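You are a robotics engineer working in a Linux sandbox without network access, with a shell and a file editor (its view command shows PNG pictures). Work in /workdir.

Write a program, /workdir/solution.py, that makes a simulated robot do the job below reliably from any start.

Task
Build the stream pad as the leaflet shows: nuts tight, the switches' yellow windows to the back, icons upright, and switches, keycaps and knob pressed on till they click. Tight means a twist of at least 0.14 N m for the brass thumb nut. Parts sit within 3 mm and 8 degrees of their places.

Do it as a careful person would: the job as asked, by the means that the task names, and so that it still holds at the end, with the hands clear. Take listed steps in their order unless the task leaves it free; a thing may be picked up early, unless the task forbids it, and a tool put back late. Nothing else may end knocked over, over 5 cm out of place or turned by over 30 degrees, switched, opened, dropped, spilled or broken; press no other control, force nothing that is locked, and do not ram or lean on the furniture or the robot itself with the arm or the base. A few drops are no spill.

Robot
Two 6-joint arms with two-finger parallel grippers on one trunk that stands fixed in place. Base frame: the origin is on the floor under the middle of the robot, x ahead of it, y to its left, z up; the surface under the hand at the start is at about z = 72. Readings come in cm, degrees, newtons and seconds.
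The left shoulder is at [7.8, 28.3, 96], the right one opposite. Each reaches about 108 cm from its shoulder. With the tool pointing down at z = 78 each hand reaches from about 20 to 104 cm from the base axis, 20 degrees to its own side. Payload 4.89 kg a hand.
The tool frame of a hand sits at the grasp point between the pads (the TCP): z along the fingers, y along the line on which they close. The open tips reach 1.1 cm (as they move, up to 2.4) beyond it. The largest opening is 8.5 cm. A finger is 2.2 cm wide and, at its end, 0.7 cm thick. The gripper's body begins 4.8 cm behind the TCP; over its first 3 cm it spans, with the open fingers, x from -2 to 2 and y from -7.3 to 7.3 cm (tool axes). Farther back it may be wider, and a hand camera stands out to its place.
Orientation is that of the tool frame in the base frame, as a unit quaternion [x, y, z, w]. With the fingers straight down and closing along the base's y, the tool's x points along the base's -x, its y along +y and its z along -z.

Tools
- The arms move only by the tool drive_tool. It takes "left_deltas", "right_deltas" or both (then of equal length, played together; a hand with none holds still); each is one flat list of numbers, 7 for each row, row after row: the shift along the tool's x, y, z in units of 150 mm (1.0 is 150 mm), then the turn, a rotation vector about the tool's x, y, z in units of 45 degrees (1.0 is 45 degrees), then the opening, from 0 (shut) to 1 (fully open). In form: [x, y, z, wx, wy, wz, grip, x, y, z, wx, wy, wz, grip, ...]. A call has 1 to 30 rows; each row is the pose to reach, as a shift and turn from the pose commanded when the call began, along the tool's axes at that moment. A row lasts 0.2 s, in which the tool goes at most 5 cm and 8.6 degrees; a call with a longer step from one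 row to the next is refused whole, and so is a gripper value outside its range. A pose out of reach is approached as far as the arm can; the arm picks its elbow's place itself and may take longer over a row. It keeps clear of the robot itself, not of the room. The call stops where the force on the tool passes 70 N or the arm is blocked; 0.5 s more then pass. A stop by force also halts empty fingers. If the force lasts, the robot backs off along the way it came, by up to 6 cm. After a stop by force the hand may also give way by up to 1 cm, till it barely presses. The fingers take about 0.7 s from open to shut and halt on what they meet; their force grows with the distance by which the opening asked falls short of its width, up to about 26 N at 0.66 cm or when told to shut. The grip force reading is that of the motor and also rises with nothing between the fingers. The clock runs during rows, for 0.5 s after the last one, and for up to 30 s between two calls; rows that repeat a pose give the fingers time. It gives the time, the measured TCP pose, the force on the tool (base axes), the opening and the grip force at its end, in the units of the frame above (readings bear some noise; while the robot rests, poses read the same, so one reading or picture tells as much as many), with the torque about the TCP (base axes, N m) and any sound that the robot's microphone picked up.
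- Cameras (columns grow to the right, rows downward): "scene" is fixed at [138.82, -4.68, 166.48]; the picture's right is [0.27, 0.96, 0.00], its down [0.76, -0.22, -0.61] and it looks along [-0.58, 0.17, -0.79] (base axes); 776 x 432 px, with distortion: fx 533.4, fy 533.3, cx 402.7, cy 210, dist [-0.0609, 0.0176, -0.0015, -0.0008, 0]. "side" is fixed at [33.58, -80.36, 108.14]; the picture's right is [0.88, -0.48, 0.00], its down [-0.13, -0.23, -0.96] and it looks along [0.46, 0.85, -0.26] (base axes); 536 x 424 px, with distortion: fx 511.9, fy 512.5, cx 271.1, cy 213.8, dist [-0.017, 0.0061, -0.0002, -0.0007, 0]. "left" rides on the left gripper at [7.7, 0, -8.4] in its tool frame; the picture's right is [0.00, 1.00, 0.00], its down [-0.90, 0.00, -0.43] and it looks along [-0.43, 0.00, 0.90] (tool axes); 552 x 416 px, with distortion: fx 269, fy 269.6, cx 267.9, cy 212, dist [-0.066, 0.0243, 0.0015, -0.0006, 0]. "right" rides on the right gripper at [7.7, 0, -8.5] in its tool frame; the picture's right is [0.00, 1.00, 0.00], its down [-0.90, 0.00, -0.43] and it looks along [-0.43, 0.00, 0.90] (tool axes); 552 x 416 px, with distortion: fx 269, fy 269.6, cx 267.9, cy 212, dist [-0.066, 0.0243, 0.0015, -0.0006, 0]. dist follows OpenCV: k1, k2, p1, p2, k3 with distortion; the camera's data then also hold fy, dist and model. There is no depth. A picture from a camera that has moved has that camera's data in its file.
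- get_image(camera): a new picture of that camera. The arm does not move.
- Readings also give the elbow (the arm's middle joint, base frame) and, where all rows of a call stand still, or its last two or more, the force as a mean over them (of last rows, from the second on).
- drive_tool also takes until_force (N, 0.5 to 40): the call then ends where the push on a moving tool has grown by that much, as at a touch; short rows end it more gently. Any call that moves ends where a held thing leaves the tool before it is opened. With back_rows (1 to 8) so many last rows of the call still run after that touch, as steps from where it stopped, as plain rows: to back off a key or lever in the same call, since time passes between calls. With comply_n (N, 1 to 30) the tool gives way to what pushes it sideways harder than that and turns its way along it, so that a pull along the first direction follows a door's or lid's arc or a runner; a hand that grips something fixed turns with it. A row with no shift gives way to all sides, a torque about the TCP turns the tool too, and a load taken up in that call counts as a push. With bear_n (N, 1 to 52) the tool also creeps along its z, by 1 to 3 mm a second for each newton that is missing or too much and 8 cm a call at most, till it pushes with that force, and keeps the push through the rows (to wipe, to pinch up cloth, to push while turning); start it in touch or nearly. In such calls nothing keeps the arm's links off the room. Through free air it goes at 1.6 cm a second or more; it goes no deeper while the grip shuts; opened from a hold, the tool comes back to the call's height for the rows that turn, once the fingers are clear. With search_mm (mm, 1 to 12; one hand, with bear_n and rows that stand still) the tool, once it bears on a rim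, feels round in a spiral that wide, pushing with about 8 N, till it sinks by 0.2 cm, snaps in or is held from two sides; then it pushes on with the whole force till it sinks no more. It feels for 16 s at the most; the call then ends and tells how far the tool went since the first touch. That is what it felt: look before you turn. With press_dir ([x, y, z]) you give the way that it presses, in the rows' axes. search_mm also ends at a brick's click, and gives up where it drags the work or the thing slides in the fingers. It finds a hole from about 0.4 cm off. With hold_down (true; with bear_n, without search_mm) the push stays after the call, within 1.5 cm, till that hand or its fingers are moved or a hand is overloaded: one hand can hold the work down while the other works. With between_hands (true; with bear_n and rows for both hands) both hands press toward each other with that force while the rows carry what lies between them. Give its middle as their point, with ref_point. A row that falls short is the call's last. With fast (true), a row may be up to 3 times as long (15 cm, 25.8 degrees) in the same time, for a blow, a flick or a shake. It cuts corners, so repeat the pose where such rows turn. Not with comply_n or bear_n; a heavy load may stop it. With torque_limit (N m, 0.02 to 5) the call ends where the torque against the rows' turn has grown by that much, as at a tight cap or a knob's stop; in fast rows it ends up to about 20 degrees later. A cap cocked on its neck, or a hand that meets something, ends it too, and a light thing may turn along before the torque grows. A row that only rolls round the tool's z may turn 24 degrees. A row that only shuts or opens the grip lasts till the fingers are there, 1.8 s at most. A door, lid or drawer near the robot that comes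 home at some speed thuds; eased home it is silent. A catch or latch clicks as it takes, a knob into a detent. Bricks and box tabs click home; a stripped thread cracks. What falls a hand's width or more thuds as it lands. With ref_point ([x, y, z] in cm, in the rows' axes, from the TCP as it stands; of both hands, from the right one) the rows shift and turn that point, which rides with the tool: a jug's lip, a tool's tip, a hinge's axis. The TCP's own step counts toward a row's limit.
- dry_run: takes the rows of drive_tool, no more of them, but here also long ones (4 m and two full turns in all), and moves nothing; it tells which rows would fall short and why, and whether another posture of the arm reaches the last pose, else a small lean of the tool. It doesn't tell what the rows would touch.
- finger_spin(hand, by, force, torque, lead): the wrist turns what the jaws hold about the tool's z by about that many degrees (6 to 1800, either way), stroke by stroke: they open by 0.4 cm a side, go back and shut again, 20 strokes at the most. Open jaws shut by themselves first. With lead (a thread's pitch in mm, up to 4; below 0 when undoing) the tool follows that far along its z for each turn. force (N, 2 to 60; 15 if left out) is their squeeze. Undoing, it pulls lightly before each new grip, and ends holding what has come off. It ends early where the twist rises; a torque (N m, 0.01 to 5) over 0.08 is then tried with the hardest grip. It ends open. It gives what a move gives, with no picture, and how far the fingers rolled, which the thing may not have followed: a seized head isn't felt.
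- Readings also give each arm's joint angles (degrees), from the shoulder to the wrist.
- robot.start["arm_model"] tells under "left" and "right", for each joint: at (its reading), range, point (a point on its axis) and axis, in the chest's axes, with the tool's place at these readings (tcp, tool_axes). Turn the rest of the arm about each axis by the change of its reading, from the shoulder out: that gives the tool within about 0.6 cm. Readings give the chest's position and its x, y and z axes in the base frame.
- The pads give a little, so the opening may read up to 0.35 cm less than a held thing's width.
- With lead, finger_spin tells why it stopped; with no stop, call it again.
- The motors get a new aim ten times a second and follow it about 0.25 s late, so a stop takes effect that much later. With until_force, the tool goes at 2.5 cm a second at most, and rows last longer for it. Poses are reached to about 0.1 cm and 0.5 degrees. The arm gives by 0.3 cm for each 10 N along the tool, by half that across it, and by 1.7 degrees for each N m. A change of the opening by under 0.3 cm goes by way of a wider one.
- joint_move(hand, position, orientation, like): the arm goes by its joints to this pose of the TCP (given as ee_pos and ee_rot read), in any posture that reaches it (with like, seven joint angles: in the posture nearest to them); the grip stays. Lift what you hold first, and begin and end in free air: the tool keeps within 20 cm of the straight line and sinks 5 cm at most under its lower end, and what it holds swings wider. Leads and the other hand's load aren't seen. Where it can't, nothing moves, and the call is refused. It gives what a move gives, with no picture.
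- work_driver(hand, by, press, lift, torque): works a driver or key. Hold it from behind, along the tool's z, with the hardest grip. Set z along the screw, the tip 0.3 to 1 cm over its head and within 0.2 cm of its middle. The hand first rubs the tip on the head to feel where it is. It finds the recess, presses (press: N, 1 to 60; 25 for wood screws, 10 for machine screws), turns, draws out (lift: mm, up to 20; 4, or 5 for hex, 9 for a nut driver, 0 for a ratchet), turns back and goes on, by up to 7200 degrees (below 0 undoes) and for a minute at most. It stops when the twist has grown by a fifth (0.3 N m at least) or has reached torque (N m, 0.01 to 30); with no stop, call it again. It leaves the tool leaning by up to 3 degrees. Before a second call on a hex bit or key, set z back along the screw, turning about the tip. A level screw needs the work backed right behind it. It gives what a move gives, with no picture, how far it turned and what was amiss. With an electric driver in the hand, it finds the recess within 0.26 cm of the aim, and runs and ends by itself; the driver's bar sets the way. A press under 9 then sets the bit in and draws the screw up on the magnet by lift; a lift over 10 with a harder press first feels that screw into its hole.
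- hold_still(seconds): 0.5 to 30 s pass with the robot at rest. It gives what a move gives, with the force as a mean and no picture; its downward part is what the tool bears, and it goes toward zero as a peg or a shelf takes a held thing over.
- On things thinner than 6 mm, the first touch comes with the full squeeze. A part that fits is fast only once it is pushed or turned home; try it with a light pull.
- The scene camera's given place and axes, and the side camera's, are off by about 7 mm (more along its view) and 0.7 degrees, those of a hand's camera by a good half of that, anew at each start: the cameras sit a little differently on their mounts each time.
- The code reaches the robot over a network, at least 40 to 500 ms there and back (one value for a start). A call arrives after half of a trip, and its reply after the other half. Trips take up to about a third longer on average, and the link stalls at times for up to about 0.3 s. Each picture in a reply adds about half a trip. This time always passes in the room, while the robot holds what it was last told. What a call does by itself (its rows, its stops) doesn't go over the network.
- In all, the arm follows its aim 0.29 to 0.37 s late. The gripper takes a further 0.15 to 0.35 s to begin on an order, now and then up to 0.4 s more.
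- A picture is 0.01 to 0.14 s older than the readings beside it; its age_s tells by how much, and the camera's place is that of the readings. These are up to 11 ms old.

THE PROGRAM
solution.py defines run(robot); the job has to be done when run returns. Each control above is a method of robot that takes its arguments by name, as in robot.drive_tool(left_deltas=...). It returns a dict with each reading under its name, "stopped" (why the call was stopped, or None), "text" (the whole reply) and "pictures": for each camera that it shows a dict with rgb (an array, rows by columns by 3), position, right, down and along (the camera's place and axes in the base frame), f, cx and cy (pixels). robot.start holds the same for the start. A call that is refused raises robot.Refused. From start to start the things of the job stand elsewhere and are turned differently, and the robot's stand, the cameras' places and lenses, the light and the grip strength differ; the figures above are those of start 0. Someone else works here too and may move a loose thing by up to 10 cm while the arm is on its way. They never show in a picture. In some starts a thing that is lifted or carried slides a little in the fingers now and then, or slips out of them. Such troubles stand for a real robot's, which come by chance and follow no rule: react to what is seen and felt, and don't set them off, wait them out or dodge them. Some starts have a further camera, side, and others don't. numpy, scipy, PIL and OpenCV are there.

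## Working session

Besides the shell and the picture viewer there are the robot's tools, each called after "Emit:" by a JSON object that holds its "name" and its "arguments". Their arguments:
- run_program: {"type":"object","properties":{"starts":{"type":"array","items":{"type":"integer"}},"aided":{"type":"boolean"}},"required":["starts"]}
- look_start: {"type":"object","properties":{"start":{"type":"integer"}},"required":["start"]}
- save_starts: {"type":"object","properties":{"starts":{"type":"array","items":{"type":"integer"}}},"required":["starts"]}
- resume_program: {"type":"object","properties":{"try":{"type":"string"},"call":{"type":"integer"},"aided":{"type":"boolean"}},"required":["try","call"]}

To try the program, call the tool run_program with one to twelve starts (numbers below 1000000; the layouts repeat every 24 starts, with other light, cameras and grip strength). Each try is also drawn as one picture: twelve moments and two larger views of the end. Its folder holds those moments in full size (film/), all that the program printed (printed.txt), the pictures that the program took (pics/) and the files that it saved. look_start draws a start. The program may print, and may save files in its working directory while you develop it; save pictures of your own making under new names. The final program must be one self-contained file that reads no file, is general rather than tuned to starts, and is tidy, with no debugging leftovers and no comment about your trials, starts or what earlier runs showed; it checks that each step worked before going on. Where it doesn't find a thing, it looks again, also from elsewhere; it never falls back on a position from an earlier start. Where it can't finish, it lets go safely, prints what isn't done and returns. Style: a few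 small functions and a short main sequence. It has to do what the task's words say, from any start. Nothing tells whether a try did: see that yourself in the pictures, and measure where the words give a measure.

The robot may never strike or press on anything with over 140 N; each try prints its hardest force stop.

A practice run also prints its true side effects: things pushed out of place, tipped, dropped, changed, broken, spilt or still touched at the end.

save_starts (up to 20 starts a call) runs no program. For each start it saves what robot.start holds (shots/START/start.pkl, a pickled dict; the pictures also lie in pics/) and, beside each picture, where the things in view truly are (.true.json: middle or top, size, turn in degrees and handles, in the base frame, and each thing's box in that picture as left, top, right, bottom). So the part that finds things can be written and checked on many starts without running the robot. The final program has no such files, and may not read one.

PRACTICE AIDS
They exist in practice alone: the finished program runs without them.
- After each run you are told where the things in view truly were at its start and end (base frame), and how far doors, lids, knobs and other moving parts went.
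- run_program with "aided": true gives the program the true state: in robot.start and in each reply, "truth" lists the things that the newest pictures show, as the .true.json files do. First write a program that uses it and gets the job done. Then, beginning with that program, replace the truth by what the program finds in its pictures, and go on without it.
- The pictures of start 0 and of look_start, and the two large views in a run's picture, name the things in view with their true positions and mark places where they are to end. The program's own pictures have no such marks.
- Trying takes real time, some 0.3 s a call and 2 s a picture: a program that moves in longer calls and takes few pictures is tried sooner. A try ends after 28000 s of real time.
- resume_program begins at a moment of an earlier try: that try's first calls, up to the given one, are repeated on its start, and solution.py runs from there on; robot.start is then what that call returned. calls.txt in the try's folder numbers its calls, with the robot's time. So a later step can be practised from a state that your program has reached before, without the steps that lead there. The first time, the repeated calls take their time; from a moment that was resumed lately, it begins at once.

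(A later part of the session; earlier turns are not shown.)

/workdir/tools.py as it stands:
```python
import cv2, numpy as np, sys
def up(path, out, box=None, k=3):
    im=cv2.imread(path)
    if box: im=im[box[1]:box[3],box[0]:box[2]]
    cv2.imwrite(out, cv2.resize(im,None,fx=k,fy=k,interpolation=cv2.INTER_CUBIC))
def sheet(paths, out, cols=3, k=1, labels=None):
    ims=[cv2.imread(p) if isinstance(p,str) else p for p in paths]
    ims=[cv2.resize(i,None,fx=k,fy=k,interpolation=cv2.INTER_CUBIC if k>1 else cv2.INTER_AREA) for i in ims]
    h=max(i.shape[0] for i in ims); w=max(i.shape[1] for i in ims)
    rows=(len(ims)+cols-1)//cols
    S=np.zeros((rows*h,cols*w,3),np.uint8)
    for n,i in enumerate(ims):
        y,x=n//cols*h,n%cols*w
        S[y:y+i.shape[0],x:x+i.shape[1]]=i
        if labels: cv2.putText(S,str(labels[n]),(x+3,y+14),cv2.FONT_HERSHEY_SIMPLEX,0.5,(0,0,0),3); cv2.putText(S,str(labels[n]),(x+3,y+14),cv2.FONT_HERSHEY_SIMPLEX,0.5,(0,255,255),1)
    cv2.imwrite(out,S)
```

```bash
cd /workdir; ls runs/003_start0 runs/003_start0/*/; cut -c1-400 runs/003_start0/printed.txt | head -70; head -20 runs/003_start0/calls.txt | cut -c1-200
```

```text
runs/003_start0:
calls.txt
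film
film.png
pics
printed.txt
solution.py

runs/003_start0/film/:
00_0s.png
01_5s.png
02_10s.png
03_10s.png
04_16s.png
05_22s.png
06_27s.png
07_33s.png
08_38s.png
09_38s.png
10_43s.png
11_44s.png

runs/003_start0/pics/:
000_left.json
000_left.png
000_right.json
000_right.png
000_scene.json
000_scene.png
000_side.json
000_side.png
002_left.json
002_left.png
004_left.json
004_left.png
007_left.json
007_left.png
009_left.json
009_left.png
012_left.json
012_left.png
014_left.json
014_left.png
018_left.json
018_left.png
020_left.json
020_left.png
022_left.json
022_left.png
028_right.json
028_right.png
032_right.json
032_right.png
037_right.json
037_right.png
042_right.json
042_right.png
046_right.json
046_right.png
dict_keys(['stopped', 'text', 't', 'left_ee_pos', 'left_ee_rot', 'left_contact_force', 'left_moment', 'left_grip_width', 'left_finger_force', 'left_joint angles', 'left_elbow', 'right_ee_pos', 'right_ee_rot', 'right_contact_force', 'right_moment', 'right_grip_width', 'right_finger_force', 'right_joint angles', 'right_elbow', 'chest position', 'chest axes', 'truth', 'pictures', 'arm_model']) ['scen
['Refused', 'start']
left go [ 75.  35. 100.] {} -> [ 75.07  34.92 100.06] [0.0, 0.966, 0.001, 0.258] F [0.3, -0.6, 0.4] M [-0.03, 0.04, -0.02] w 8.51 0.0 t 1.6 None []
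    TEXT ["left joints allow a turn about the tool's z of: [170.0, -180.0]"]
dict_keys(['stopped', 'text', 't', 'left_ee_pos', 'left_ee_rot', 'left_contact_force', 'left_moment', 'left_grip_width', 'left_finger_force', 'left_joint angles', 'left_elbow', 'right_ee_pos', 'right_ee_rot', 'right_contact_force', 'right_moment', 'right_grip_width', 'right_finger_force', 'right_joint angles', 'right_elbow', "left joints allow a turn about the tool's z of", 'chest position', 'ches
t: 1.6
left_ee_pos: [75.07, 34.92, 100.06]
left_ee_rot: [0.0, 0.966, 0.001, 0.258]
left_contact_force: [0.3, -0.6, 0.4]
left_moment: [-0.03, 0.04, -0.02]
left_grip_width: 8.51
left_finger_force: 0.0
left_joint angles: [-6.4, 18.7, 0.0, 102.4, 150.8, 86.9, -5.5]
left_elbow: [19.58, 42.76, 136.08]
right_ee_pos: [63.8, -28.49, 99.2]
right_ee_rot: [0.0, 1.0, 0.0, 0.0]
right_contact_force: [-0.5, 0.2, 0.6]
right_moment: [0.01, 0.0, -0.01]
right_grip_width: 8.5
right_finger_force: 0.1
right_joint angles: [0.1, 15.1, 0.0, 95.2, 110.4, 90.0, 0.1]
right_elbow: [17.48, -41.48, 136.87]
left joints allow a turn about the tool's z of: [170.0, -180.0]
chest position: [-0.01, 0.01, 95.99]
chest axes: [[1.0, 0.0, 0.0], [0.0, 1.0, -0.0001], [0.0, 0.0001, 1.0]]
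dict_keys(['stopped', 'text', 'taken', 'truth', 'pictures'])
taken
{'position': array([ 64.12,  34.85, 103.46]), 'right': array([-0.001,  1.   ,  0.003]), 'down': array([ 0.5654, -0.0019,  0.8248]), 'along': array([ 0.8248,  0.0026, -0.5654]), 'f': 269.0, 'cx': 267.9, 'cy': 212.0, 'fy': 269.6, 'dist': array([-0.066 ,  0.0243,  0.0015, -0.0006,  0.    ]), 'model': 'radial', 'age_s': 0.029}
left go [88. 35. 88.] {} -> [88.05 35.18 87.86] [-0.001, 0.941, -0.001, 0.339] F [-0.3, -0.9, 0.9] M [-0.01, 0.02, -0.06] w 8.51 0.1 t 3.3 None []
    TEXT ["left joints allow a turn about the tool's z of: [170.0, -180.0]"]
left go [94. 26. 90.] {} -> [94.   25.79 90.15] [-0.001, 0.939, -0.002, 0.344] F [-0.4, -0.1, 0.2] M [0.0, -0.01, -0.02] w 8.51 0.0 t 5.1 None []
    TEXT ["left joints allow a turn about the tool's z of: [170.0, -170.0]"]
left go [94. 44. 90.] {} -> [94.02 44.08 89.94] [0.004, 0.939, 0.002, 0.343] F [0.8, 1.3, 1.2] M [-0.04, 0.02, 0.01] w 8.51 0.0 t 7.2 None []
    TEXT ["left joints allow a turn about the tool's z of: [160.0, -180.0]"]
left go [92. 26. 79.] {} -> [92.14 26.16 79.06] [-0.001, 0.939, 0.0, 0.344] F [0.4, 0.6, 0.0] M [-0.01, 0.0, 0.01] w 8.51 0.0 t 10.1 None []
    TEXT ["left joints allow a turn about the tool's z of: [170.0, -170.0]"]
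left go [92. 44. 79.] {} -> [91.99 43.8  79.12] [-0.001, 0.94, 0.001, 0.34] F [0.4, 0.2, -0.6] M [0.0, 0.0, -0.04] w 8.51 0.1 t 12.8 None []
    TEXT ["left joints allow a turn about the tool's z of: [160.0, -180.0]"]
left go [80. 35. 90.] {} -> [79.85 35.09 90.03] [0.0, 1.0, 0.002, 0.003] F [-0.2, 0.9, 0.4] M [-0.02, 0.0, -0.01] w 8.51 0.0 t 14.8 None []
    TEXT ["left joints allow a turn about the tool's z of: [170.0, -180.0]"]
left go [72.  29.5 80. ] {} -> [71.78 29.37 80.06] [0.0, 1.0, -0.004, -0.001] F [0.3, -0.5, 1.1] M [0.02, -0.04, -0.01] w 8.51 0.1 t 16.3 None []
    TEXT ["left joints allow a turn about the tool's z of: [170.0, -170.0]"]
left go [81.  29.5 79. ] {} -> [81.12 29.53 78.99] [0.001, 1.0, 0.001, -0.003] F [0.7, -0.4, -0.4] M [-0.01, -0.01, 0.01] w 8.51 0.0 t 17.9 None []
    TEXT ["left joints allow a turn about the tool's z of: [170.0, -170.0]"]
left go [90.  29.5 79. ] {} -> [89.82 29.47 78.97] [0.001, 1.0, 0.0, 0.002] F [-0.7, 0.3, 0.2] M [-0.01, -0.02, 0.0] w 8.51 0.1 t 19.5 None []
    TEXT ["left joints allow a turn about the tool's z of: [170.0, -170.0]"]
left go [ 70.  35. 100.] {} -> [70.26 34.99 99.81] [0.001, 1.0, 0.001, 0.001] F [-0.7, 0.5, -0.3] M [0.0, 0.01, 0.0] w 8.51 0.1 t 21.9 None []
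    TEXT ["left joints allow a turn about the tool's z of: [170.0, -180.0]"]
right go [75. -1. 86.] {} -> [75.15 -1.12 85.9 ] [0.001, 1.0, 0.0, 0.0] F [-0.1, -0.3, 0.1] M [0.03, 0.02, -0.01] w 8.5 0.1 t 25.1 None []
    TEXT ["right joints allow a turn about the tool's z of: [150.0, -190.0]"]
right go [75. -1. 82.] {} -> [74.94 -0.84 82.19] [0.0, 1.0, 0.0, 0.0] F [-0.7, 0.6, 0.2] M [0.03, 0.04, 0.02] w 8.5 0.1 t 27.0 None []
    TEXT ["right joints allow a turn about the tool's z of: [150.0, -190.0]"]
right go [75. -1. 86.] {} -> [74.98 -1.03 85.99] [0.0, 1.0, 0.0, 0.0] F [-0.1, 0.1, -0.2] M [0.01, 0.0, 0.02] w 8.5 0.1 t 28.2 None []
    TEXT ["right joints allow a turn about the tool's z of: [150.0, -190.0]"]
right go [ 80.5 -24.8  86. ] {} -> [ 80.59 -25.01  85.98] [0.0, 1.0, 0.001, 0.0] F [-1.2, -0.5, 0.1] M [-0.01, 0.0, -0.01] w 8.5 0.0 t 30.2 None []
    TEXT ["right joints allow a turn about the tool's z of: [170.0, -170.0]"]
right go [ 80.5 -24.8  78. ] {} -> [ 80.31 -24.76  77.88] [0.0, 1.0, 0.0, 0.0] F [0.4, -0.2, -0.6] M [-0.01, -0.01, 0.02] w 8.5 0.1 t 31.3 None []
    TEXT ["right joints allow a turn about the tool's z of: [170.0, -170.0]"]
right go [ 80.5 -24.8  86. ] {} -> [ 80.62 -24.57  86.08] [0.001, 1.0, 0.0, 0.001] F [-0.2, 0.1, 0.7] M [0.01, 0.0, 0.03] w 8.5 0.1 t 32.7 None []
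    TEXT ["right joints allow a turn about the tool's z of: [170.0, -170.0]"]
right go [ 79.2 -17.9  86. ] {} -> [ 79.21 -18.03  86.14] [0.001, 1.0, -0.001, 0.0] F [-0.9, -0.1, -0.2] M [0.0, 0.02, -0.03] w 8.5 0.2 t 33.9 None []
    TEXT ["right joints allow a turn about the tool's z of: [160.0, -180.0]"]
right go [ 79.2 -17.9  78. ] {} -> [ 79.17 -17.83  77.84] [-0.004, 1.0, 0.0, -0.001] F [-0.1, -0.2, 0.9] M [0.02, 0.0, 0.0] w 8.5 0.0 t 35.1 None []
    TEXT ["right joints allow a turn about the tool's z of: [160.0, -180.0]"]
right go [ 79.2 -17.9  86. ] {} -> [ 79.1  -18.06  85.99] [0.001, 1.0, 0.0, -0.001] F [-0.6, -0.1, 0.8] M [0.04, 0.0, 0.01] w 8.5 0.1 t 36.5 None []
    TEXT ["right joints allow a turn about the tool's z of: [160.0, -180.0]"]
right go [ 92. -19.  86.] {} -> [ 92.02 -19.09  85.87] [0.0, 1.0, 0.0, -0.003] F [0.5, 0.0, 0.7] M [-0.02, 0.0, 0.02] w 8.5 0.1 t 37.9 None []
    TEXT ["right joints allow a turn about the tool's z of: [160.0, -180.0]"]
right go [ 92. -19.  79.] {} -> [ 92.18 -18.81  79.27] [0.0, 1.0, -0.002, 0.003] F [-0.3, -0.6, -0.3] M [-0.01, 0.02, -0.03] w 8.5 0.0 t 39.2 None []
    TEXT ["right joints allow a turn about the tool's z of: [160.0, -180.0]"]
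1 1.6 s drive_tool
2 1.7 s get_image
3 3.3 s drive_tool
4 3.5 s get_image
5 5.1 s drive_tool
6 5.2 s get_image
7 7.2 s drive_tool
8 7.4 s get_image
9 10.1 s drive_tool
10 10.2 s get_image
11 12.8 s drive_tool
12 12.9 s get_image
13 14.8 s drive_tool
14 16.3 s drive_tool
15 16.5 s get_image
16 17.9 s drive_tool
17 18.1 s get_image
18 19.5 s drive_tool
19 19.6 s get_image
20 21.9 s drive_tool
```

```bash
cd /workdir; python3 -c "
from tools import *
P='runs/003_start0/pics/'
ims=[cv2.rotate(cv2.imread(P+'%03d_left.png'%i),cv2.ROTATE_180) for i in (7,9,12,14)]
sheet(ims,'tmp/a.png',2,1.7)
sheet([P+'%03d_left.png'%i for i in (18,20,22)]+[P+'%03d_right.png'%i for i in (28,32,37,42)],'tmp/b.png',3,1.15)
"
```

```text
(no output)
```

View /workdir/tmp/a.png

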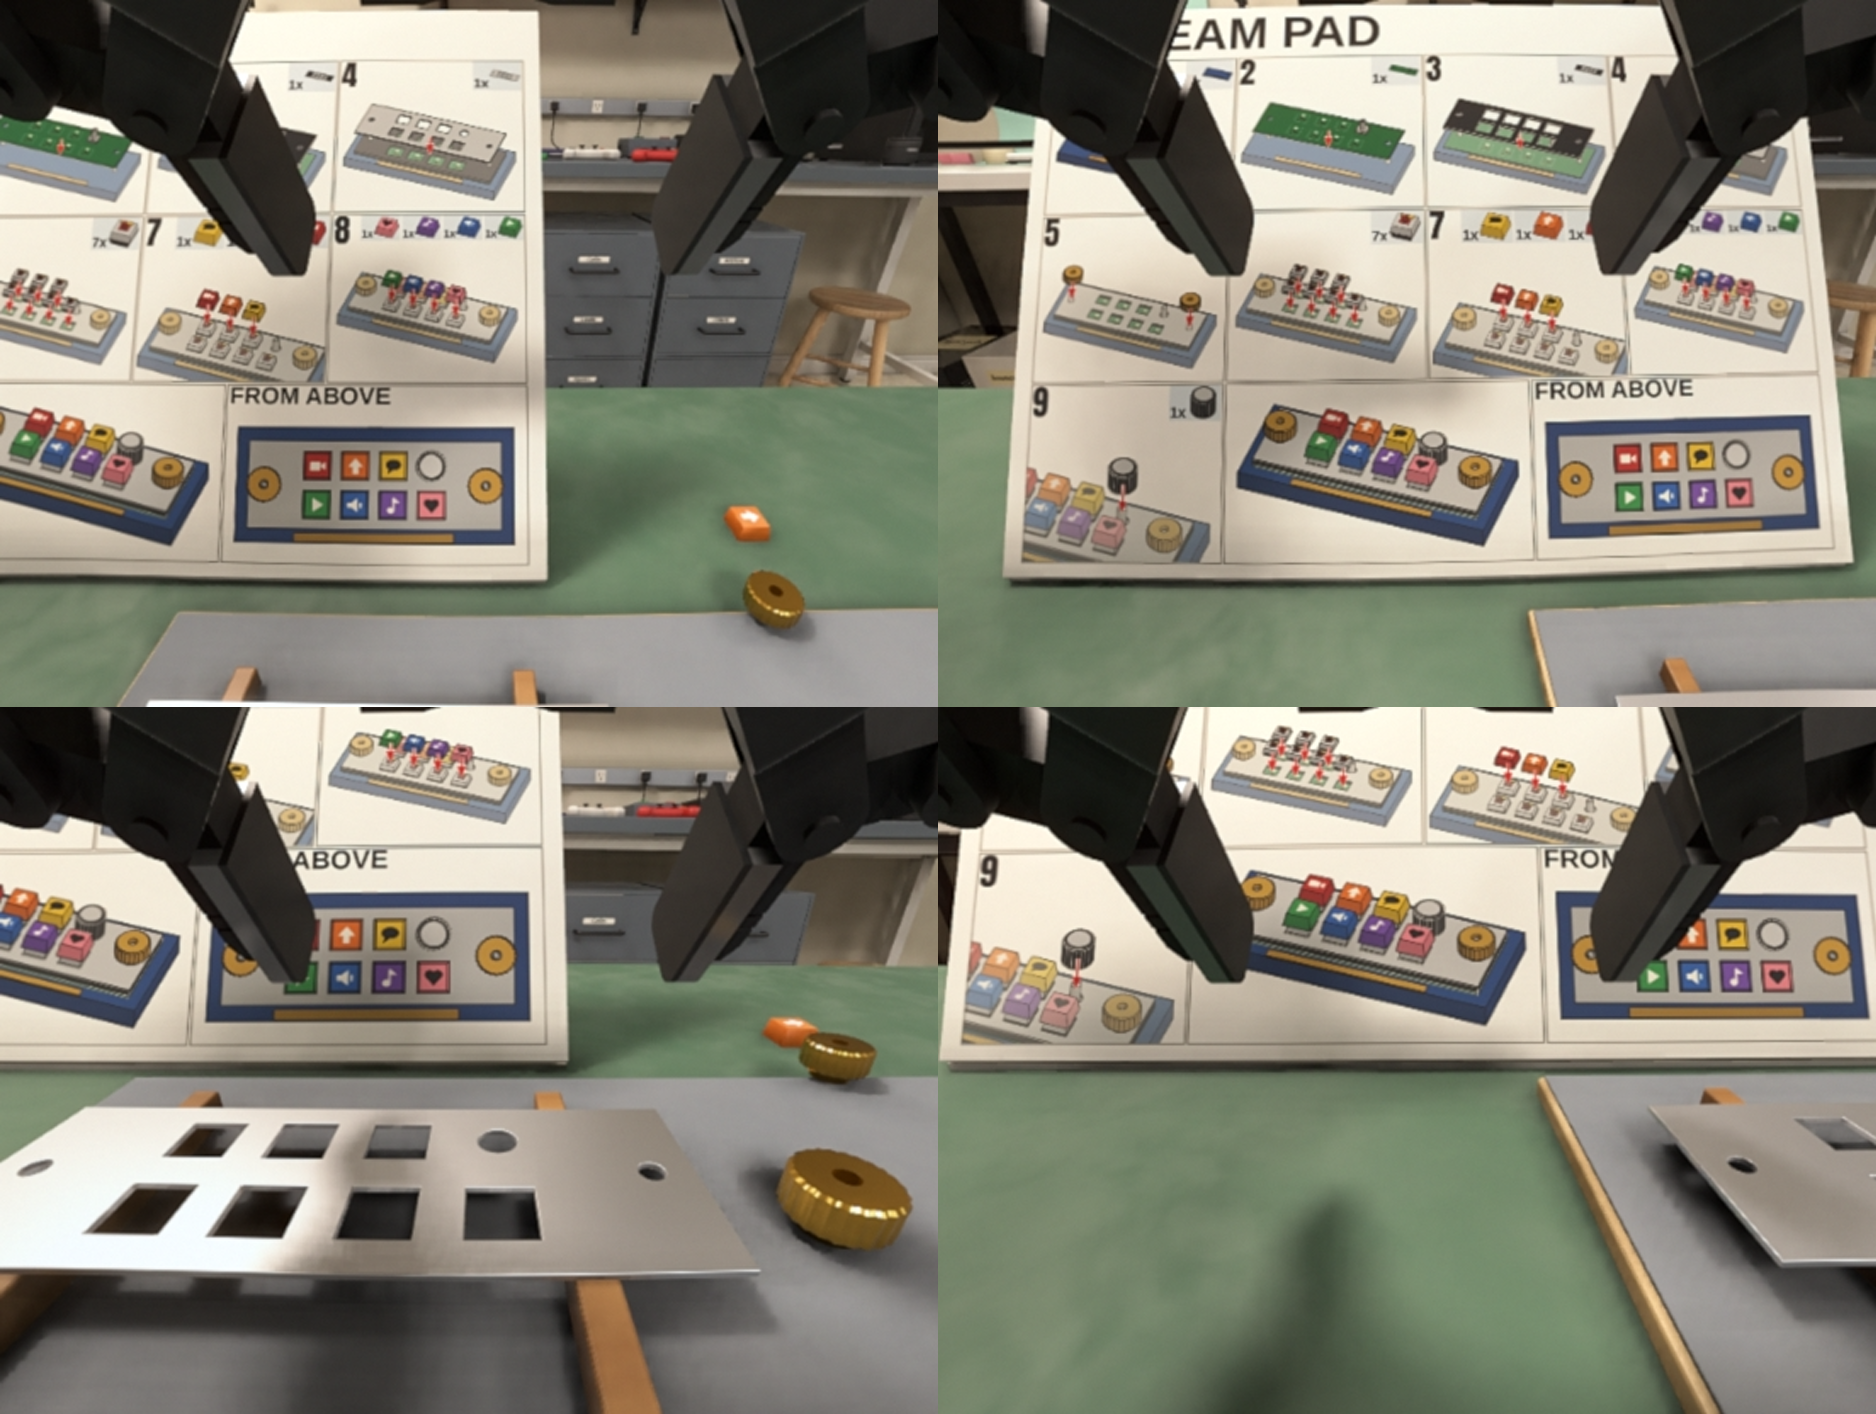

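View /workdir/tmp/b.png

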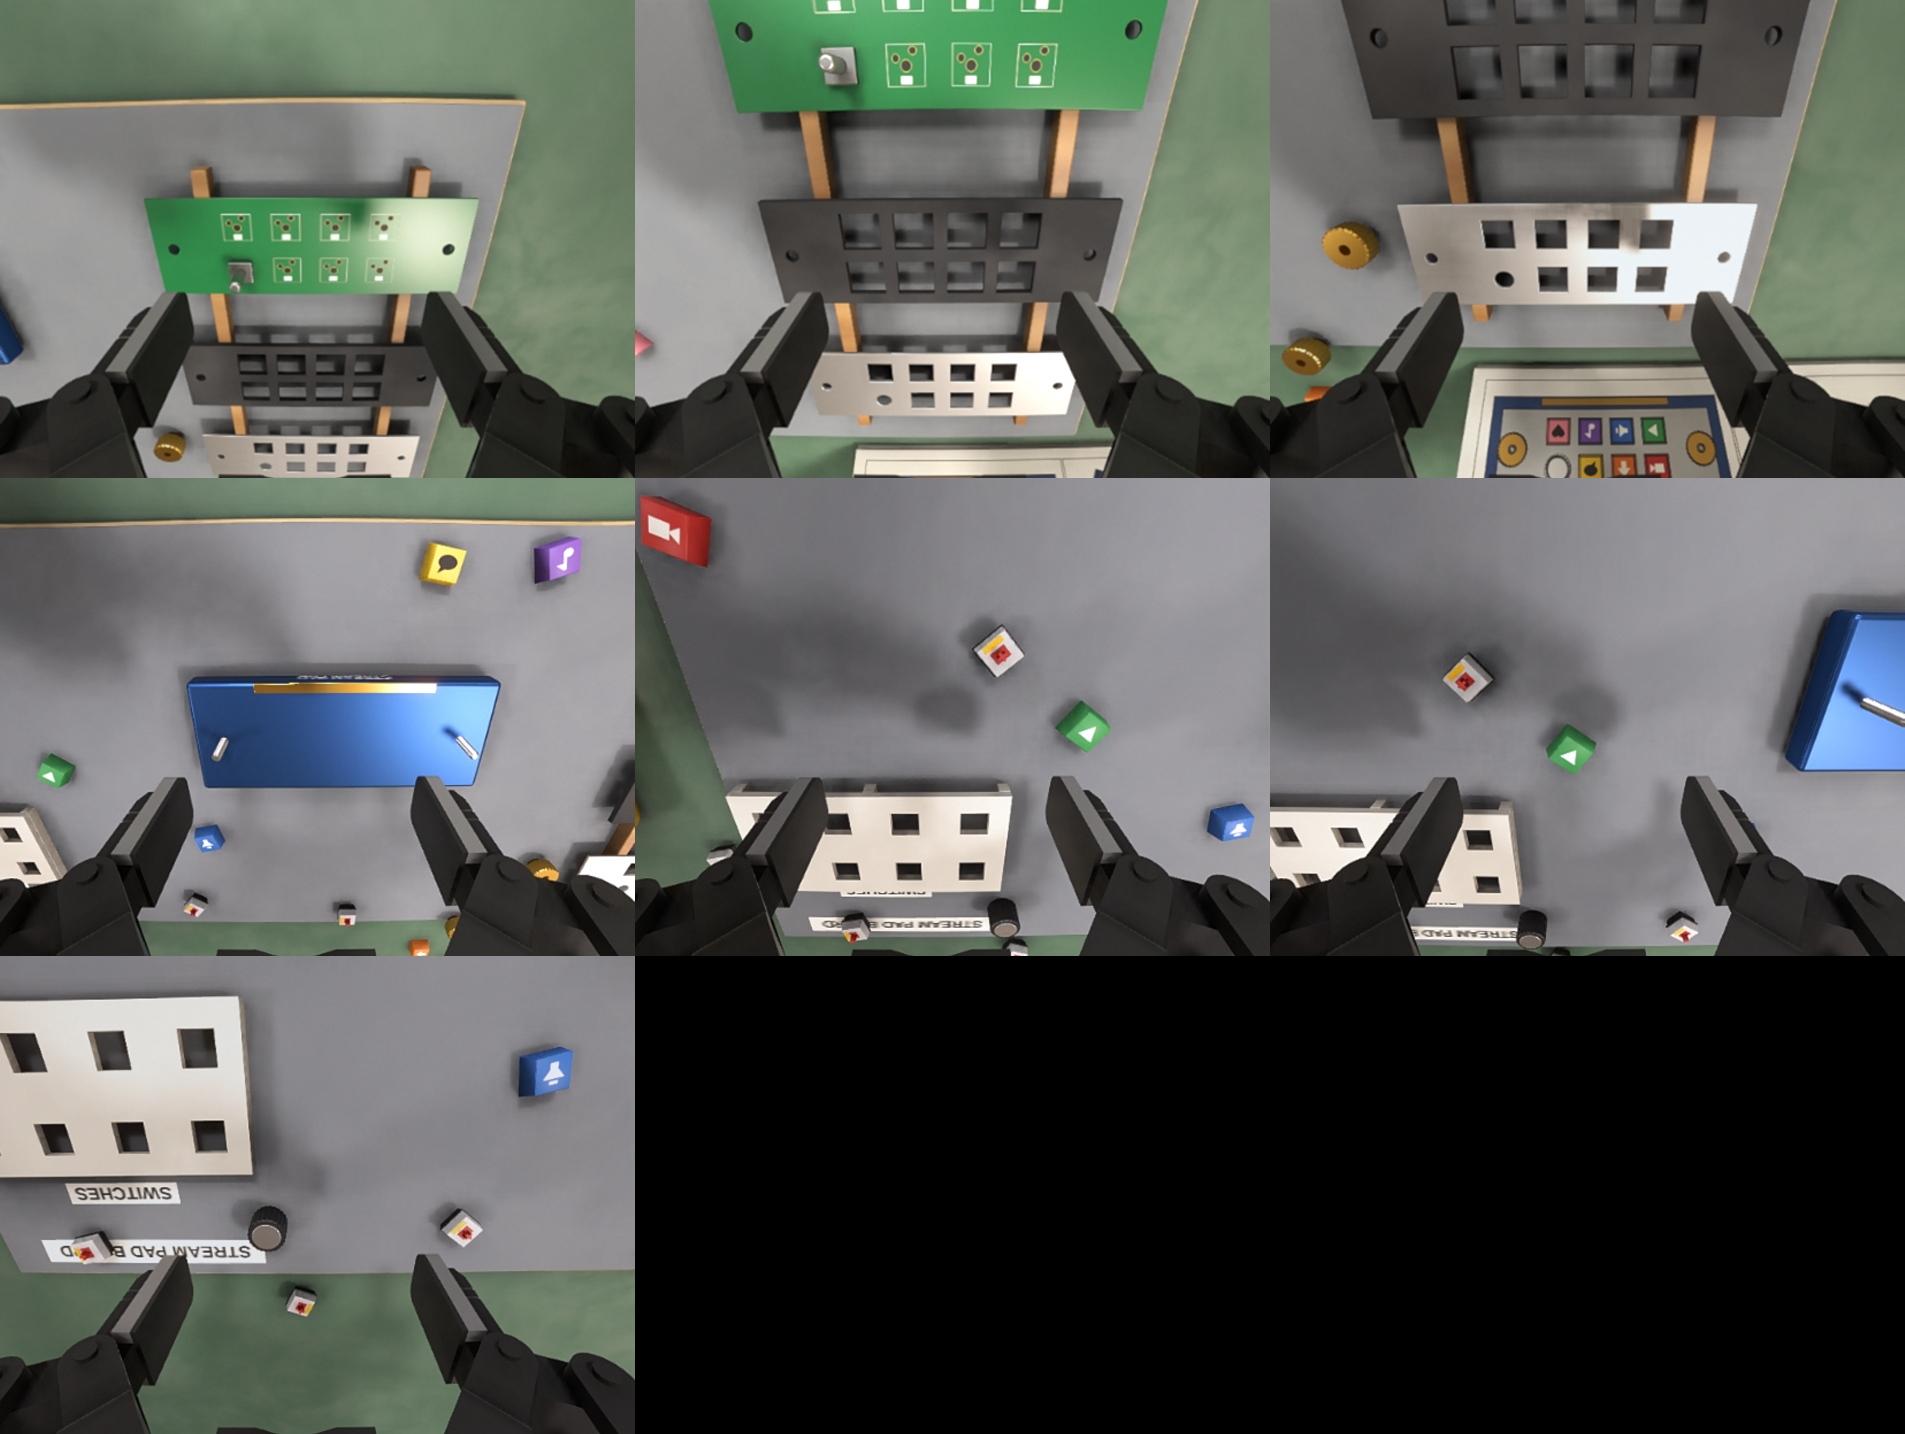

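```bash
cd /workdir; cat > base.py <<'E'
import numpy as np, cv2, time, pickle
from scipy.spatial.transform import Rotation as Rot
np.set_printoptions(suppress=True,precision=3,linewidth=200)
DOWN=np.diag([-1.,1,-1])
def Rz(a): return Rot.from_euler('z',a,degrees=True).as_matrix()
def Ry(a): return Rot.from_euler('y',a,degrees=True).as_matrix()
def Rx(a): return Rot.from_euler('x',a,degrees=True).as_matrix()
LOG=[]
def dump(): pickle.dump(LOG,open('log.pkl','wb'))
class Arm:
    def __init__(s,robot,name,st):
        s.robot,s.name,s.st=robot,name,st
        st.setdefault('r',robot.start)
        s.grip=min(1,s.get('grip_width')/8.5)
        s.cp,s.cR=s.p,s.R
    def get(s,k): return s.st['r'][s.name+'_'+k]
    @property
    def p(s): return np.array(s.get('ee_pos'))
    @property
    def R(s): return Rot.from_quat(s.get('ee_rot')).as_matrix()
    def show(s,what,r):
        s.st['r']=r
        e=Rot.from_matrix(s.R@s.cR.T).as_rotvec(degrees=True)
        print(s.name[0],what,'->',s.p,'err',np.round(s.p-s.cp,2),np.round(e,2),'F',s.get('contact_force'),'M',s.get('moment'),'w',s.get('grip_width'),s.get('finger_force'),'t',r['t'],r['stopped'] or '')
        extra=[l for l in r['text'].split('\n') if not l.startswith(('t:','left_','right_','chest')) and 'joints allow' not in l]
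        if extra: print('    TEXT',extra)
    def go(s,p=None,R=None,grip=None,step=4.5,hold=0,turn=8,**kw):
        p0,R0=s.cp,s.cR
        p=p0 if p is None else np.array(p,float); R=R0 if R is None else R
        if grip is not None: s.grip=grip
        d=R0.T@(p-p0); w=Rot.from_matrix(R0.T@R).as_rotvec(degrees=True)
        n=int(max(1,np.ceil(np.linalg.norm(d)/step),np.ceil(np.linalg.norm(w)/turn)))
        if n+hold>30:
            s.go(p0+(p-p0)/2,R0@Rot.from_rotvec(w/2,degrees=True).as_matrix(),step=step,turn=turn,**kw)
            return s.go(p,R,step=step,hold=hold,turn=turn,**kw)
        rows=[]
        for i in list(range(1,n+1))+[n]*hold: rows+=[*(d*i/n/15),*(w*i/n/45),s.grip]
        r=s.robot.drive_tool(**{s.name+'_deltas':[float(x) for x in rows]},**kw)
        s.cp,s.cR=p,R
        s.show('go %s %s'%(np.round(p,2),kw or ''),r)
        if r['stopped'] or 'out of reach' in r['text'] or 'bear_n' in kw: s.cp,s.cR=s.p,s.R
        return r
    def pic(s,cam=None,tag=''):
        cam=cam or s.name
        r=s.robot.get_image(camera=cam)
        LOG.append(dict(cam=cam,tag=tag,pic=r['pictures'][cam],truth=r.get('truth'),r={k:v for k,v in s.st['r'].items() if k not in('pictures','truth')}))
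        return r
E
cat base.py > solution.py; cat >> solution.py <<'E'
def run(robot):
    st={}; t0=time.time()
    L=Arm(robot,'left',st); R=Arm(robot,'right',st)
    print('--- accuracy')
    R.go([70,-20,85],DOWN); R.go(hold=3); R.go(hold=3)
    for i in range(3): R.go([70,-20,80]); R.go([70,-20,85])
    for i in range(6): R.go([70+0.05*(i+1),-20,85])
    for i in range(6): R.go([70.3,-20,85-0.2*(i+1)])
    for i in range(6): R.go([70.3,-20,83.8-1*(i+1)])
    for i in range(3): R.go(R.cp+([70,-20,78]-R.p))
    print('wall',time.time()-t0); t0=time.time()
    R.go([65,-30,95])
    c=np.array([80.7,29.5,74])
    def look(A,c,yaw,tilt,d,off=(0,0),tag=''):
        Rm=Rz(yaw)@Ry(-tilt)@DOWN
        cam=c-d*(Rm@np.array([-0.43,0,0.9]))+[*off,0]
        A.go(cam-Rm@np.array([7.7,0,-8.4]),Rm); A.pic(tag=tag)
    for yaw,tilt,d in ((0,0,22),(0,-20,25),(0,20,25),(45,0,22),(90,0,22),(90,-20,28),(130,0,24),(60,0,30),(-45,0,22),(-90,0,22),(-90,-20,28),(-130,0,24),(-60,0,30),(0,0,32)):
        look(L,c,yaw,tilt,d,tag='cal')
    print('wall',time.time()-t0); t0=time.time()
    c=np.array([75,0,74.5])
    L.go([65,40,100],DOWN)
    for yaw,tilt,d in ((0,0,22),(0,-20,25),(0,20,25),(45,0,22),(90,0,20),(90,30,18),(130,0,24),(60,0,30),(-45,0,22),(-90,0,20),(-90,30,18),(-130,0,24),(-60,0,30),(0,40,18),(0,0,32)):
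        look(R,c,yaw,tilt,d,tag='case')
    c=np.array([87,-29,74.5])
    for yaw,tilt,d in ((0,0,22),(45,0,22),(90,0,20),(0,20,25),(-45,0,22),(-90,0,20),(0,30,18)):
        look(R,c,yaw,tilt,d,tag='holder')
    print('wall',time.time()-t0); t0=time.time()
    dump()
E
```

```text
(no output)
```

Emit:
{"name": "run_program", "arguments": {"starts": [0], "aided": true}}

```text
start 0: the program ran to its end; ended at 124 s after 104 calls; force stops 0; side effects: none; picture: runs/004_start0/film.png
truly, at the start (base frame, cm): pad circuit board middle [71.7, 29.5, 74.8], turned -90.0 degrees; plate foam middle [80.7, 29.5, 74.1], turned -90.0 degrees; switch plate middle [89.7, 29.5, 74.0], turned -90.0 degrees; brass thumb nut middle [96.5, 13.2, 73.6], turned 162.0 degrees; brass thumb nut middle [89.1, 18.5, 73.6], turned 162.0 degrees; hot swap switch middle [88.7, -38.3, 72.8], turned 12.0 degrees; hot swap switch middle [94.2, -30.5, 73.7], turned -167.0 degrees; hot swap switch middle [80.5, -24.8, 73.7], turned 144.0 degrees; hot swap switch middle [93.0, -10.4, 73.7], turned 143.0 degrees; hot swap switch middle [63.6, -28.3, 72.8], turned 163.0 degrees; hot swap switch middle [94.4, 2.8, 73.7], turned 178.0 degrees; hot swap switch middle [98.9, -19.0, 72.8], turned -23.0 degrees; red icon keycap middle [71.1, -34.2, 73.4], turned 67.0 degrees; orange icon keycap middle [102.2, 10.9, 72.5], turned 179.0 degrees; yellow icon keycap middle [66.8, 6.3, 73.4], turned 79.0 degrees; green icon keycap middle [79.2, -17.9, 73.4], turned 143.0 degrees
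truly, at the end (base frame, cm): pad circuit board middle [71.7, 29.5, 74.8], turned -90.0 degrees; plate foam middle [80.7, 29.5, 74.1], turned -90.0 degrees; switch plate middle [89.7, 29.5, 74.0], turned -90.0 degrees; brass thumb nut middle [96.5, 13.2, 73.6], turned 162.0 degrees; brass thumb nut middle [89.1, 18.5, 73.6], turned 162.0 degrees; hot swap switch middle [88.7, -38.3, 72.8], turned 12.0 degrees; hot swap switch middle [94.2, -30.5, 73.7], turned -167.0 degrees; hot swap switch middle [80.5, -24.8, 73.7], turned 144.0 degrees; hot swap switch middle [93.0, -10.4, 73.7], turned 143.0 degrees; hot swap switch middle [63.6, -28.3, 72.8], turned 163.0 degrees; hot swap switch middle [94.4, 2.8, 73.7], turned 178.0 degrees; hot swap switch middle [98.9, -19.0, 72.8], turned -23.0 degrees; red icon keycap middle [71.1, -34.2, 73.4], turned 67.0 degrees; orange icon keycap middle [102.2, 10.9, 72.5], turned 179.0 degrees; yellow icon keycap middle [66.8, 6.3, 73.4], turned 79.0 degrees; green icon keycap middle [79.2, -17.9, 73.4], turned 143.0 degrees
.03, -0.01] w 8.5 0.1 t 80.5 
r go [76.68 -2.01 87.7 ]  -> [76.75 -1.97 87.69] err [ 0.07  0.04 -0.01] [ 0.1  -0.05  0.2 ] F [0.7, -0.6, 0.1] M [0.0, -0.02, 0.01] w 8.5 0.1 t 82.9 
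r go [72.4 -4.5 93.1]  -> [72.43 -4.52 93.13] err [ 0.03 -0.02  0.03] [-0.1  -0.06 -0.16] F [-0.4, 0.3, -0.4] M [0.0, 0.0, 0.0] w 8.5 0.1 t 85.7 
r go [73.76  1.24 85.9 ]  -> [73.84  1.28 85.86] err [ 0.08  0.04 -0.04] [-0.06  0.15  0.08] F [-0.2, 0.2, -0.5] M [0.0, -0.01, 0.02] w 8.5 0.1 t 89.5 
r go [75.   0.9 84.1]  -> [75.07  0.84 84.  ] err [ 0.07 -0.06 -0.1 ] [-0.08  0.08 -0.  ] F [0.5, 0.2, -0.4] M [-0.02, 0.0, -0.02] w 8.5 0.1 t 91.7 
r go [75.    3.93 81.23]  -> [75.14  3.86 81.18] err [ 0.14 -0.07 -0.05] [ 0.1  -0.1  -0.06] F [1.1, -0.9, -0.5] M [0.0, -0.02, 0.05] w 8.5 0.1 t 94.4 
r go [76.68  2.01 87.7 ]  -> [76.73  1.98 87.62] err [ 0.05 -0.03 -0.08] [0.01 0.26 0.05] F [0.2, 0.5, 0.8] M [-0.01, 0.0, -0.01] w 8.5 0.0 t 96.8 
r go [72.4  4.5 93.1]  -> [72.38  4.4  93.03] err [-0.02 -0.1  -0.07] [-0.06 -0.1  -0.1 ] F [0.5, -0.1, 0.9] M [-0.05, -0.02, -0.01] w 8.5 0.0 t 99.5 
r go [69.96  0.   80.45]  -> [70.06 -0.01 80.28] err [ 0.1  -0.01 -0.17] [-0.22 -0.13 -0.08] F [0.9, 0.5, -0.8] M [0.03, -0.01, 0.03] w 8.5 0.1 t 103.2 
r go [68.94  0.   94.9 ]  -> [68.94  0.06 94.65] err [ 0.    0.06 -0.25] [-0.11 -0.11 -0.11] F [0.1, -0.5, -0.4] M [0.01, 0.02, 0.01] w 8.5 0.1 t 105.2 
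r go [ 85.24 -29.    85.9 ]  -> [ 85.52 -28.87  85.77] err [ 0.28  0.13 -0.13] [0.11 0.11 0.  ] F [-0.1, -1.1, -0.2] M [-0.03, 0.01, 0.0] w 8.5 0.1 t 107.8 
r go [ 85.76 -30.24  85.9 ]  -> [ 85.85 -30.27  85.86] err [ 0.09 -0.03 -0.04] [0.   0.   0.03] F [0.7, 0.2, -0.1] M [0.03, -0.03, -0.03] w 8.5 0.0 t 110.0 
r go [ 87.  -29.9  84.1]  -> [ 87.12 -29.9   84.12] err [0.12 0.   0.02] [0.   0.16 0.  ] F [1.2, -0.8, 0.2] M [0.01, 0.0, -0.01] w 8.5 0.0 t 112.2 
r go [ 79.31 -29.    86.71]  -> [ 79.26 -28.93  86.71] err [-0.05  0.07  0.  ] [-0.13 -0.04  0.09] F [0.3, 0.6, 0.4] M [-0.01, 0.0, -0.02] w 8.5 0.0 t 115.6 
r go [ 85.76 -27.76  85.9 ]  -> [ 85.72 -27.62  85.93] err [-0.04  0.14  0.03] [-0.04 -0.11 -0.18] F [0.0, 0.1, -0.5] M [-0.02, 0.0, 0.0] w 8.5 0.1 t 118.0 
r go [ 87.  -28.1  84.1]  -> [ 87.05 -28.11  84.03] err [ 0.05 -0.01 -0.07] [-0.08  0.08 -0.  ] F [0.2, 0.2, 1.0] M [-0.03, 0.04, -0.02] w 8.5 0.0 t 120.2 
r go [ 83.07 -29.    81.23]  -> [ 83.08 -29.04  81.24] err [ 0.01 -0.04  0.01] [-0.22 -0.27 -0.06] F [-0.2, -0.4, -0.5] M [-0.02, 0.0, 0.0] w 8.5 0.1 t 123.6 
wall 64.1245584487915
```

```bash
cd /workdir; d=$(ls -d runs/* | tail -1); ls $d; cut -c1-130 $d/printed.txt | head -40; grep wall $d/printed.txt
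```

```text
calls.txt
film
film.png
log.pkl
pics
printed.txt
solution.py
--- accuracy
r go [ 70. -20.  85.]  -> [ 70.21 -20.18  85.05] err [ 0.21 -0.18  0.05] [-0.11  0.23  0.  ] F [-0.4, 0.3, 0.7] M [0.0, 0.0, -0.01
r go [ 70. -20.  85.]  -> [ 70.21 -20.17  85.02] err [ 0.21 -0.17  0.02] [ 0.    0.   -0.11] F [0.0, -0.3, 0.4] M [-0.02, -0.01, 0
r go [ 70. -20.  85.]  -> [ 70.21 -20.17  85.01] err [ 0.21 -0.17  0.01] [ 0.    0.   -0.11] F [0.6, -0.7, -0.4] M [-0.01, -0.02, 
r go [ 70. -20.  80.]  -> [ 70.15 -20.12  80.02] err [ 0.15 -0.12  0.02] [0. 0. 0.] F [-0.1, 0.0, 0.2] M [0.02, -0.03, 0.04] w 8.5
r go [ 70. -20.  85.]  -> [ 70.17 -20.06  85.04] err [ 0.17 -0.06  0.04] [ 0.    0.   -0.11] F [0.3, 0.4, -0.4] M [0.0, 0.03, 0.0]
r go [ 70. -20.  80.]  -> [ 70.08 -19.98  80.03] err [0.08 0.02 0.03] [0. 0. 0.] F [0.1, -0.4, 0.1] M [-0.01, 0.0, -0.01] w 8.5 0.
r go [ 70. -20.  85.]  -> [ 70.05 -19.98  85.03] err [0.05 0.02 0.03] [0. 0. 0.] F [0.3, 0.2, -0.7] M [0.0, -0.01, -0.04] w 8.5 0.
r go [ 70. -20.  80.]  -> [ 70.07 -19.92  80.08] err [0.07 0.08 0.08] [0. 0. 0.] F [-0.2, -0.6, -0.2] M [-0.02, 0.02, 0.01] w 8.5 
r go [ 70. -20.  85.]  -> [ 70.08 -19.94  85.02] err [0.08 0.06 0.02] [0. 0. 0.] F [-0.5, -0.4, 1.3] M [0.0, 0.03, -0.01] w 8.5 0.
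r go [ 70.05 -20.    85.  ]  -> [ 70.12 -19.94  85.03] err [0.07 0.06 0.03] [0. 0. 0.] F [0.0, 0.1, -0.4] M [-0.02, 0.0, -0.05] w 
r go [ 70.1 -20.   85. ]  -> [ 70.11 -19.93  85.04] err [0.01 0.07 0.04] [0. 0. 0.] F [-0.6, 0.6, -0.4] M [-0.01, -0.01, -0.02] w 
r go [ 70.15 -20.    85.  ]  -> [ 70.2  -19.94  85.03] err [0.05 0.06 0.03] [ 0.    0.   -0.11] F [0.2, 0.4, 0.0] M [-0.02, -0.02,
r go [ 70.2 -20.   85. ]  -> [ 70.19 -19.94  85.03] err [-0.01  0.06  0.03] [0. 0. 0.] F [-0.2, 0.8, -0.2] M [0.01, 0.0, 0.0] w 8.
r go [ 70.25 -20.    85.  ]  -> [ 70.29 -19.97  85.06] err [0.04 0.03 0.06] [0. 0. 0.] F [0.2, 0.1, 0.6] M [0.03, -0.03, -0.04] w 
r go [ 70.3 -20.   85. ]  -> [ 70.29 -19.97  85.06] err [-0.01  0.03  0.06] [0. 0. 0.] F [0.1, -0.4, -0.8] M [0.02, 0.02, -0.04] w
r go [ 70.3 -20.   84.8]  -> [ 70.26 -19.98  84.85] err [-0.04  0.02  0.05] [0. 0. 0.] F [-0.4, 0.6, -0.6] M [-0.01, 0.02, -0.02] 
r go [ 70.3 -20.   84.6]  -> [ 70.28 -19.97  84.56] err [-0.02  0.03 -0.04] [0. 0. 0.] F [-0.3, 0.2, 0.9] M [-0.01, -0.01, 0.0] w 
r go [ 70.3 -20.   84.4]  -> [ 70.27 -19.97  84.39] err [-0.03  0.03 -0.01] [0. 0. 0.] F [0.4, 0.5, 0.4] M [-0.02, 0.01, 0.01] w 8
r go [ 70.3 -20.   84.2]  -> [ 70.26 -19.98  84.17] err [-0.04  0.02 -0.03] [0. 0. 0.] F [0.1, -0.1, 0.2] M [-0.01, 0.01, 0.01] w 
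r go [ 70.3 -20.   84. ]  -> [ 70.37 -19.98  83.96] err [ 0.07  0.02 -0.04] [0. 0. 0.] F [-0.7, 0.1, -0.3] M [0.02, -0.03, -0.03] 
r go [ 70.3 -20.   83.8]  -> [ 70.37 -19.98  83.77] err [ 0.07  0.02 -0.03] [0. 0. 0.] F [0.3, -0.2, 0.5] M [0.01, -0.01, 0.01] w 
r go [ 70.3 -20.   82.8]  -> [ 70.39 -20.02  82.88] err [ 0.09 -0.02  0.08] [0. 0. 0.] F [0.3, 0.0, -0.4] M [-0.01, -0.04, -0.01] 
r go [ 70.3 -20.   81.8]  -> [ 70.3  -19.95  81.83] err [0.   0.05 0.03] [0. 0. 0.] F [-0.8, -0.4, 0.6] M [-0.02, 0.01, 0.0] w 8.5
r go [ 70.3 -20.   80.8]  -> [ 70.28 -19.96  80.8 ] err [-0.02  0.04  0.  ] [0. 0. 0.] F [-0.1, 0.4, 0.1] M [-0.02, -0.02, -0.02] 
r go [ 70.3 -20.   79.8]  -> [ 70.36 -19.95  79.81] err [0.06 0.05 0.01] [ 0.    0.   -0.11] F [-0.1, 0.2, -0.5] M [0.03, 0.02, -0
r go [ 70.3 -20.   78.8]  -> [ 70.35 -19.96  78.86] err [0.05 0.04 0.06] [0. 0. 0.] F [-0.1, 0.6, -0.4] M [-0.01, 0.02, 0.02] w 8.
r go [ 70.3 -20.   77.8]  -> [ 70.36 -20.05  77.77] err [ 0.06 -0.05 -0.03] [0. 0. 0.] F [0.0, -0.6, -0.3] M [-0.02, -0.01, -0.01]
r go [ 69.94 -19.95  78.03]  -> [ 69.93 -19.93  78.03] err [-0.01  0.02  0.  ] [0. 0. 0.] F [-0.4, -0.5, -0.2] M [-0.02, 0.01, -0.
r go [ 70.01 -20.02  78.  ]  -> [ 70.05 -19.96  77.97] err [ 0.04  0.06 -0.03] [0. 0. 0.] F [0.4, 0.5, -1.0] M [0.01, -0.01, 0.02]
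r go [ 69.96 -20.06  78.03]  -> [ 70.02 -20.06  77.95] err [ 0.06  0.   -0.08] [0. 0. 0.] F [0.7, -0.4, -0.1] M [0.0, -0.01, 0.03]
wall 33.42158484458923
r go [ 65. -30.  95.]  -> [ 64.94 -30.06  94.98] err [-0.06 -0.06 -0.02] [ 0.11 -0.23 -0.11] F [-0.3, -0.1, 0.5] M [0.02, 0.05, -0
l go [78.94 29.5  85.4 ]  -> [79.02 29.46 85.38] err [ 0.08 -0.04 -0.02] [0.11 0.11 0.  ] F [0.9, 0.1, 0.1] M [-0.01, 0.0, -0.02] 
l go [82.66 29.5  88.29]  -> [82.65 29.5  88.4 ] err [-0.01  0.    0.11] [ 0.23 -0.19 -0.04] F [-0.4, -0.2, -0.2] M [-0.02, -0.02,
l go [73.01 29.5  86.21]  -> [73.01 29.62 86.27] err [-0.    0.12  0.06] [ 0.11 -0.15  0.02] F [1.0, 0.8, -0.4] M [-0.03, -0.01, 0
l go [79.46 28.26 85.4 ]  -> [79.38 28.32 85.36] err [-0.08  0.06 -0.04] [-0.11 -0.04  0.18] F [-0.1, -0.3, 0.3] M [-0.06, 0.01, 0
l go [80.7  27.74 85.4 ]  -> [80.72 27.75 85.5 ] err [0.02 0.01 0.1 ] [ 0.    0.   -0.16] F [0.0, -0.1, 0.2] M [0.04, -0.03, 0.01]
l go [80.7  31.17 91.27]  -> [80.56 31.24 91.32] err [-0.14  0.07  0.05] [ 0.13 -0.17 -0.05] F [0.0, -0.2, 0.4] M [0.01, 0.02, -0.
l go [82.38 27.49 87.2 ]  -> [82.33 27.53 87.2 ] err [-0.05  0.04  0.  ] [-0.06  0.15 -0.05] F [-0.2, 1.2, -0.8] M [0.01, 0.01, 0.
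wall 33.42158484458923
wall 39.168524742126465
wall 64.1245584487915
```

```bash
cd /workdir; python3 -c "
from tools import *
import pickle
from scipy.spatial.transform import Rotation as Rot
np.set_printoptions(suppress=True,precision=4,linewidth=200)
L=pickle.load(open('runs/004_start0/log.pkl','rb'))
for cam in ('left','right'):
  A=[];B=[]
  for l in L:
    if l['cam']!=cam: continue
    p=l['pic']; R=Rot.from_quat(l['r'][cam+'_ee_rot']).as_matrix(); t=np.array(l['r'][cam+'_ee_pos'])
    A.append(R.T@(p['position']-t)); B.append(R.T@np.c_[p['right'],p['down'],p['along']])
  print(np.mean(A,0),np.std(A,0)); print(np.mean(B,0)); print(np.std(B,0))
ims=[l['pic']['rgb'][:,:,::-1] for l in L]
sheet([ims[i] for i in (0,3,4,5,14,19,24,27,29,31,35,34)],'tmp/a.png',4,0.87)
"
```

```text
[ 7.7122 -0.0172 -8.4023] [0.0622 0.0707 0.0411]
[[ 0.0003 -0.9025 -0.4307]
 [ 1.      0.0001  0.0005]
 [-0.0004 -0.4307  0.9025]]
[[0.0009 0.0009 0.0019]
 [0.     0.0012 0.0013]
 [0.0016 0.0019 0.0009]]
[ 7.7132 -0.0421 -8.5165] [0.0776 0.0788 0.0261]
[[ 0.     -0.9025 -0.4307]
 [ 1.     -0.0004  0.0009]
 [-0.0009 -0.4307  0.9025]]
[[0.0011 0.0008 0.0017]
 [0.     0.0009 0.0015]
 [0.0014 0.0017 0.0008]]
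```

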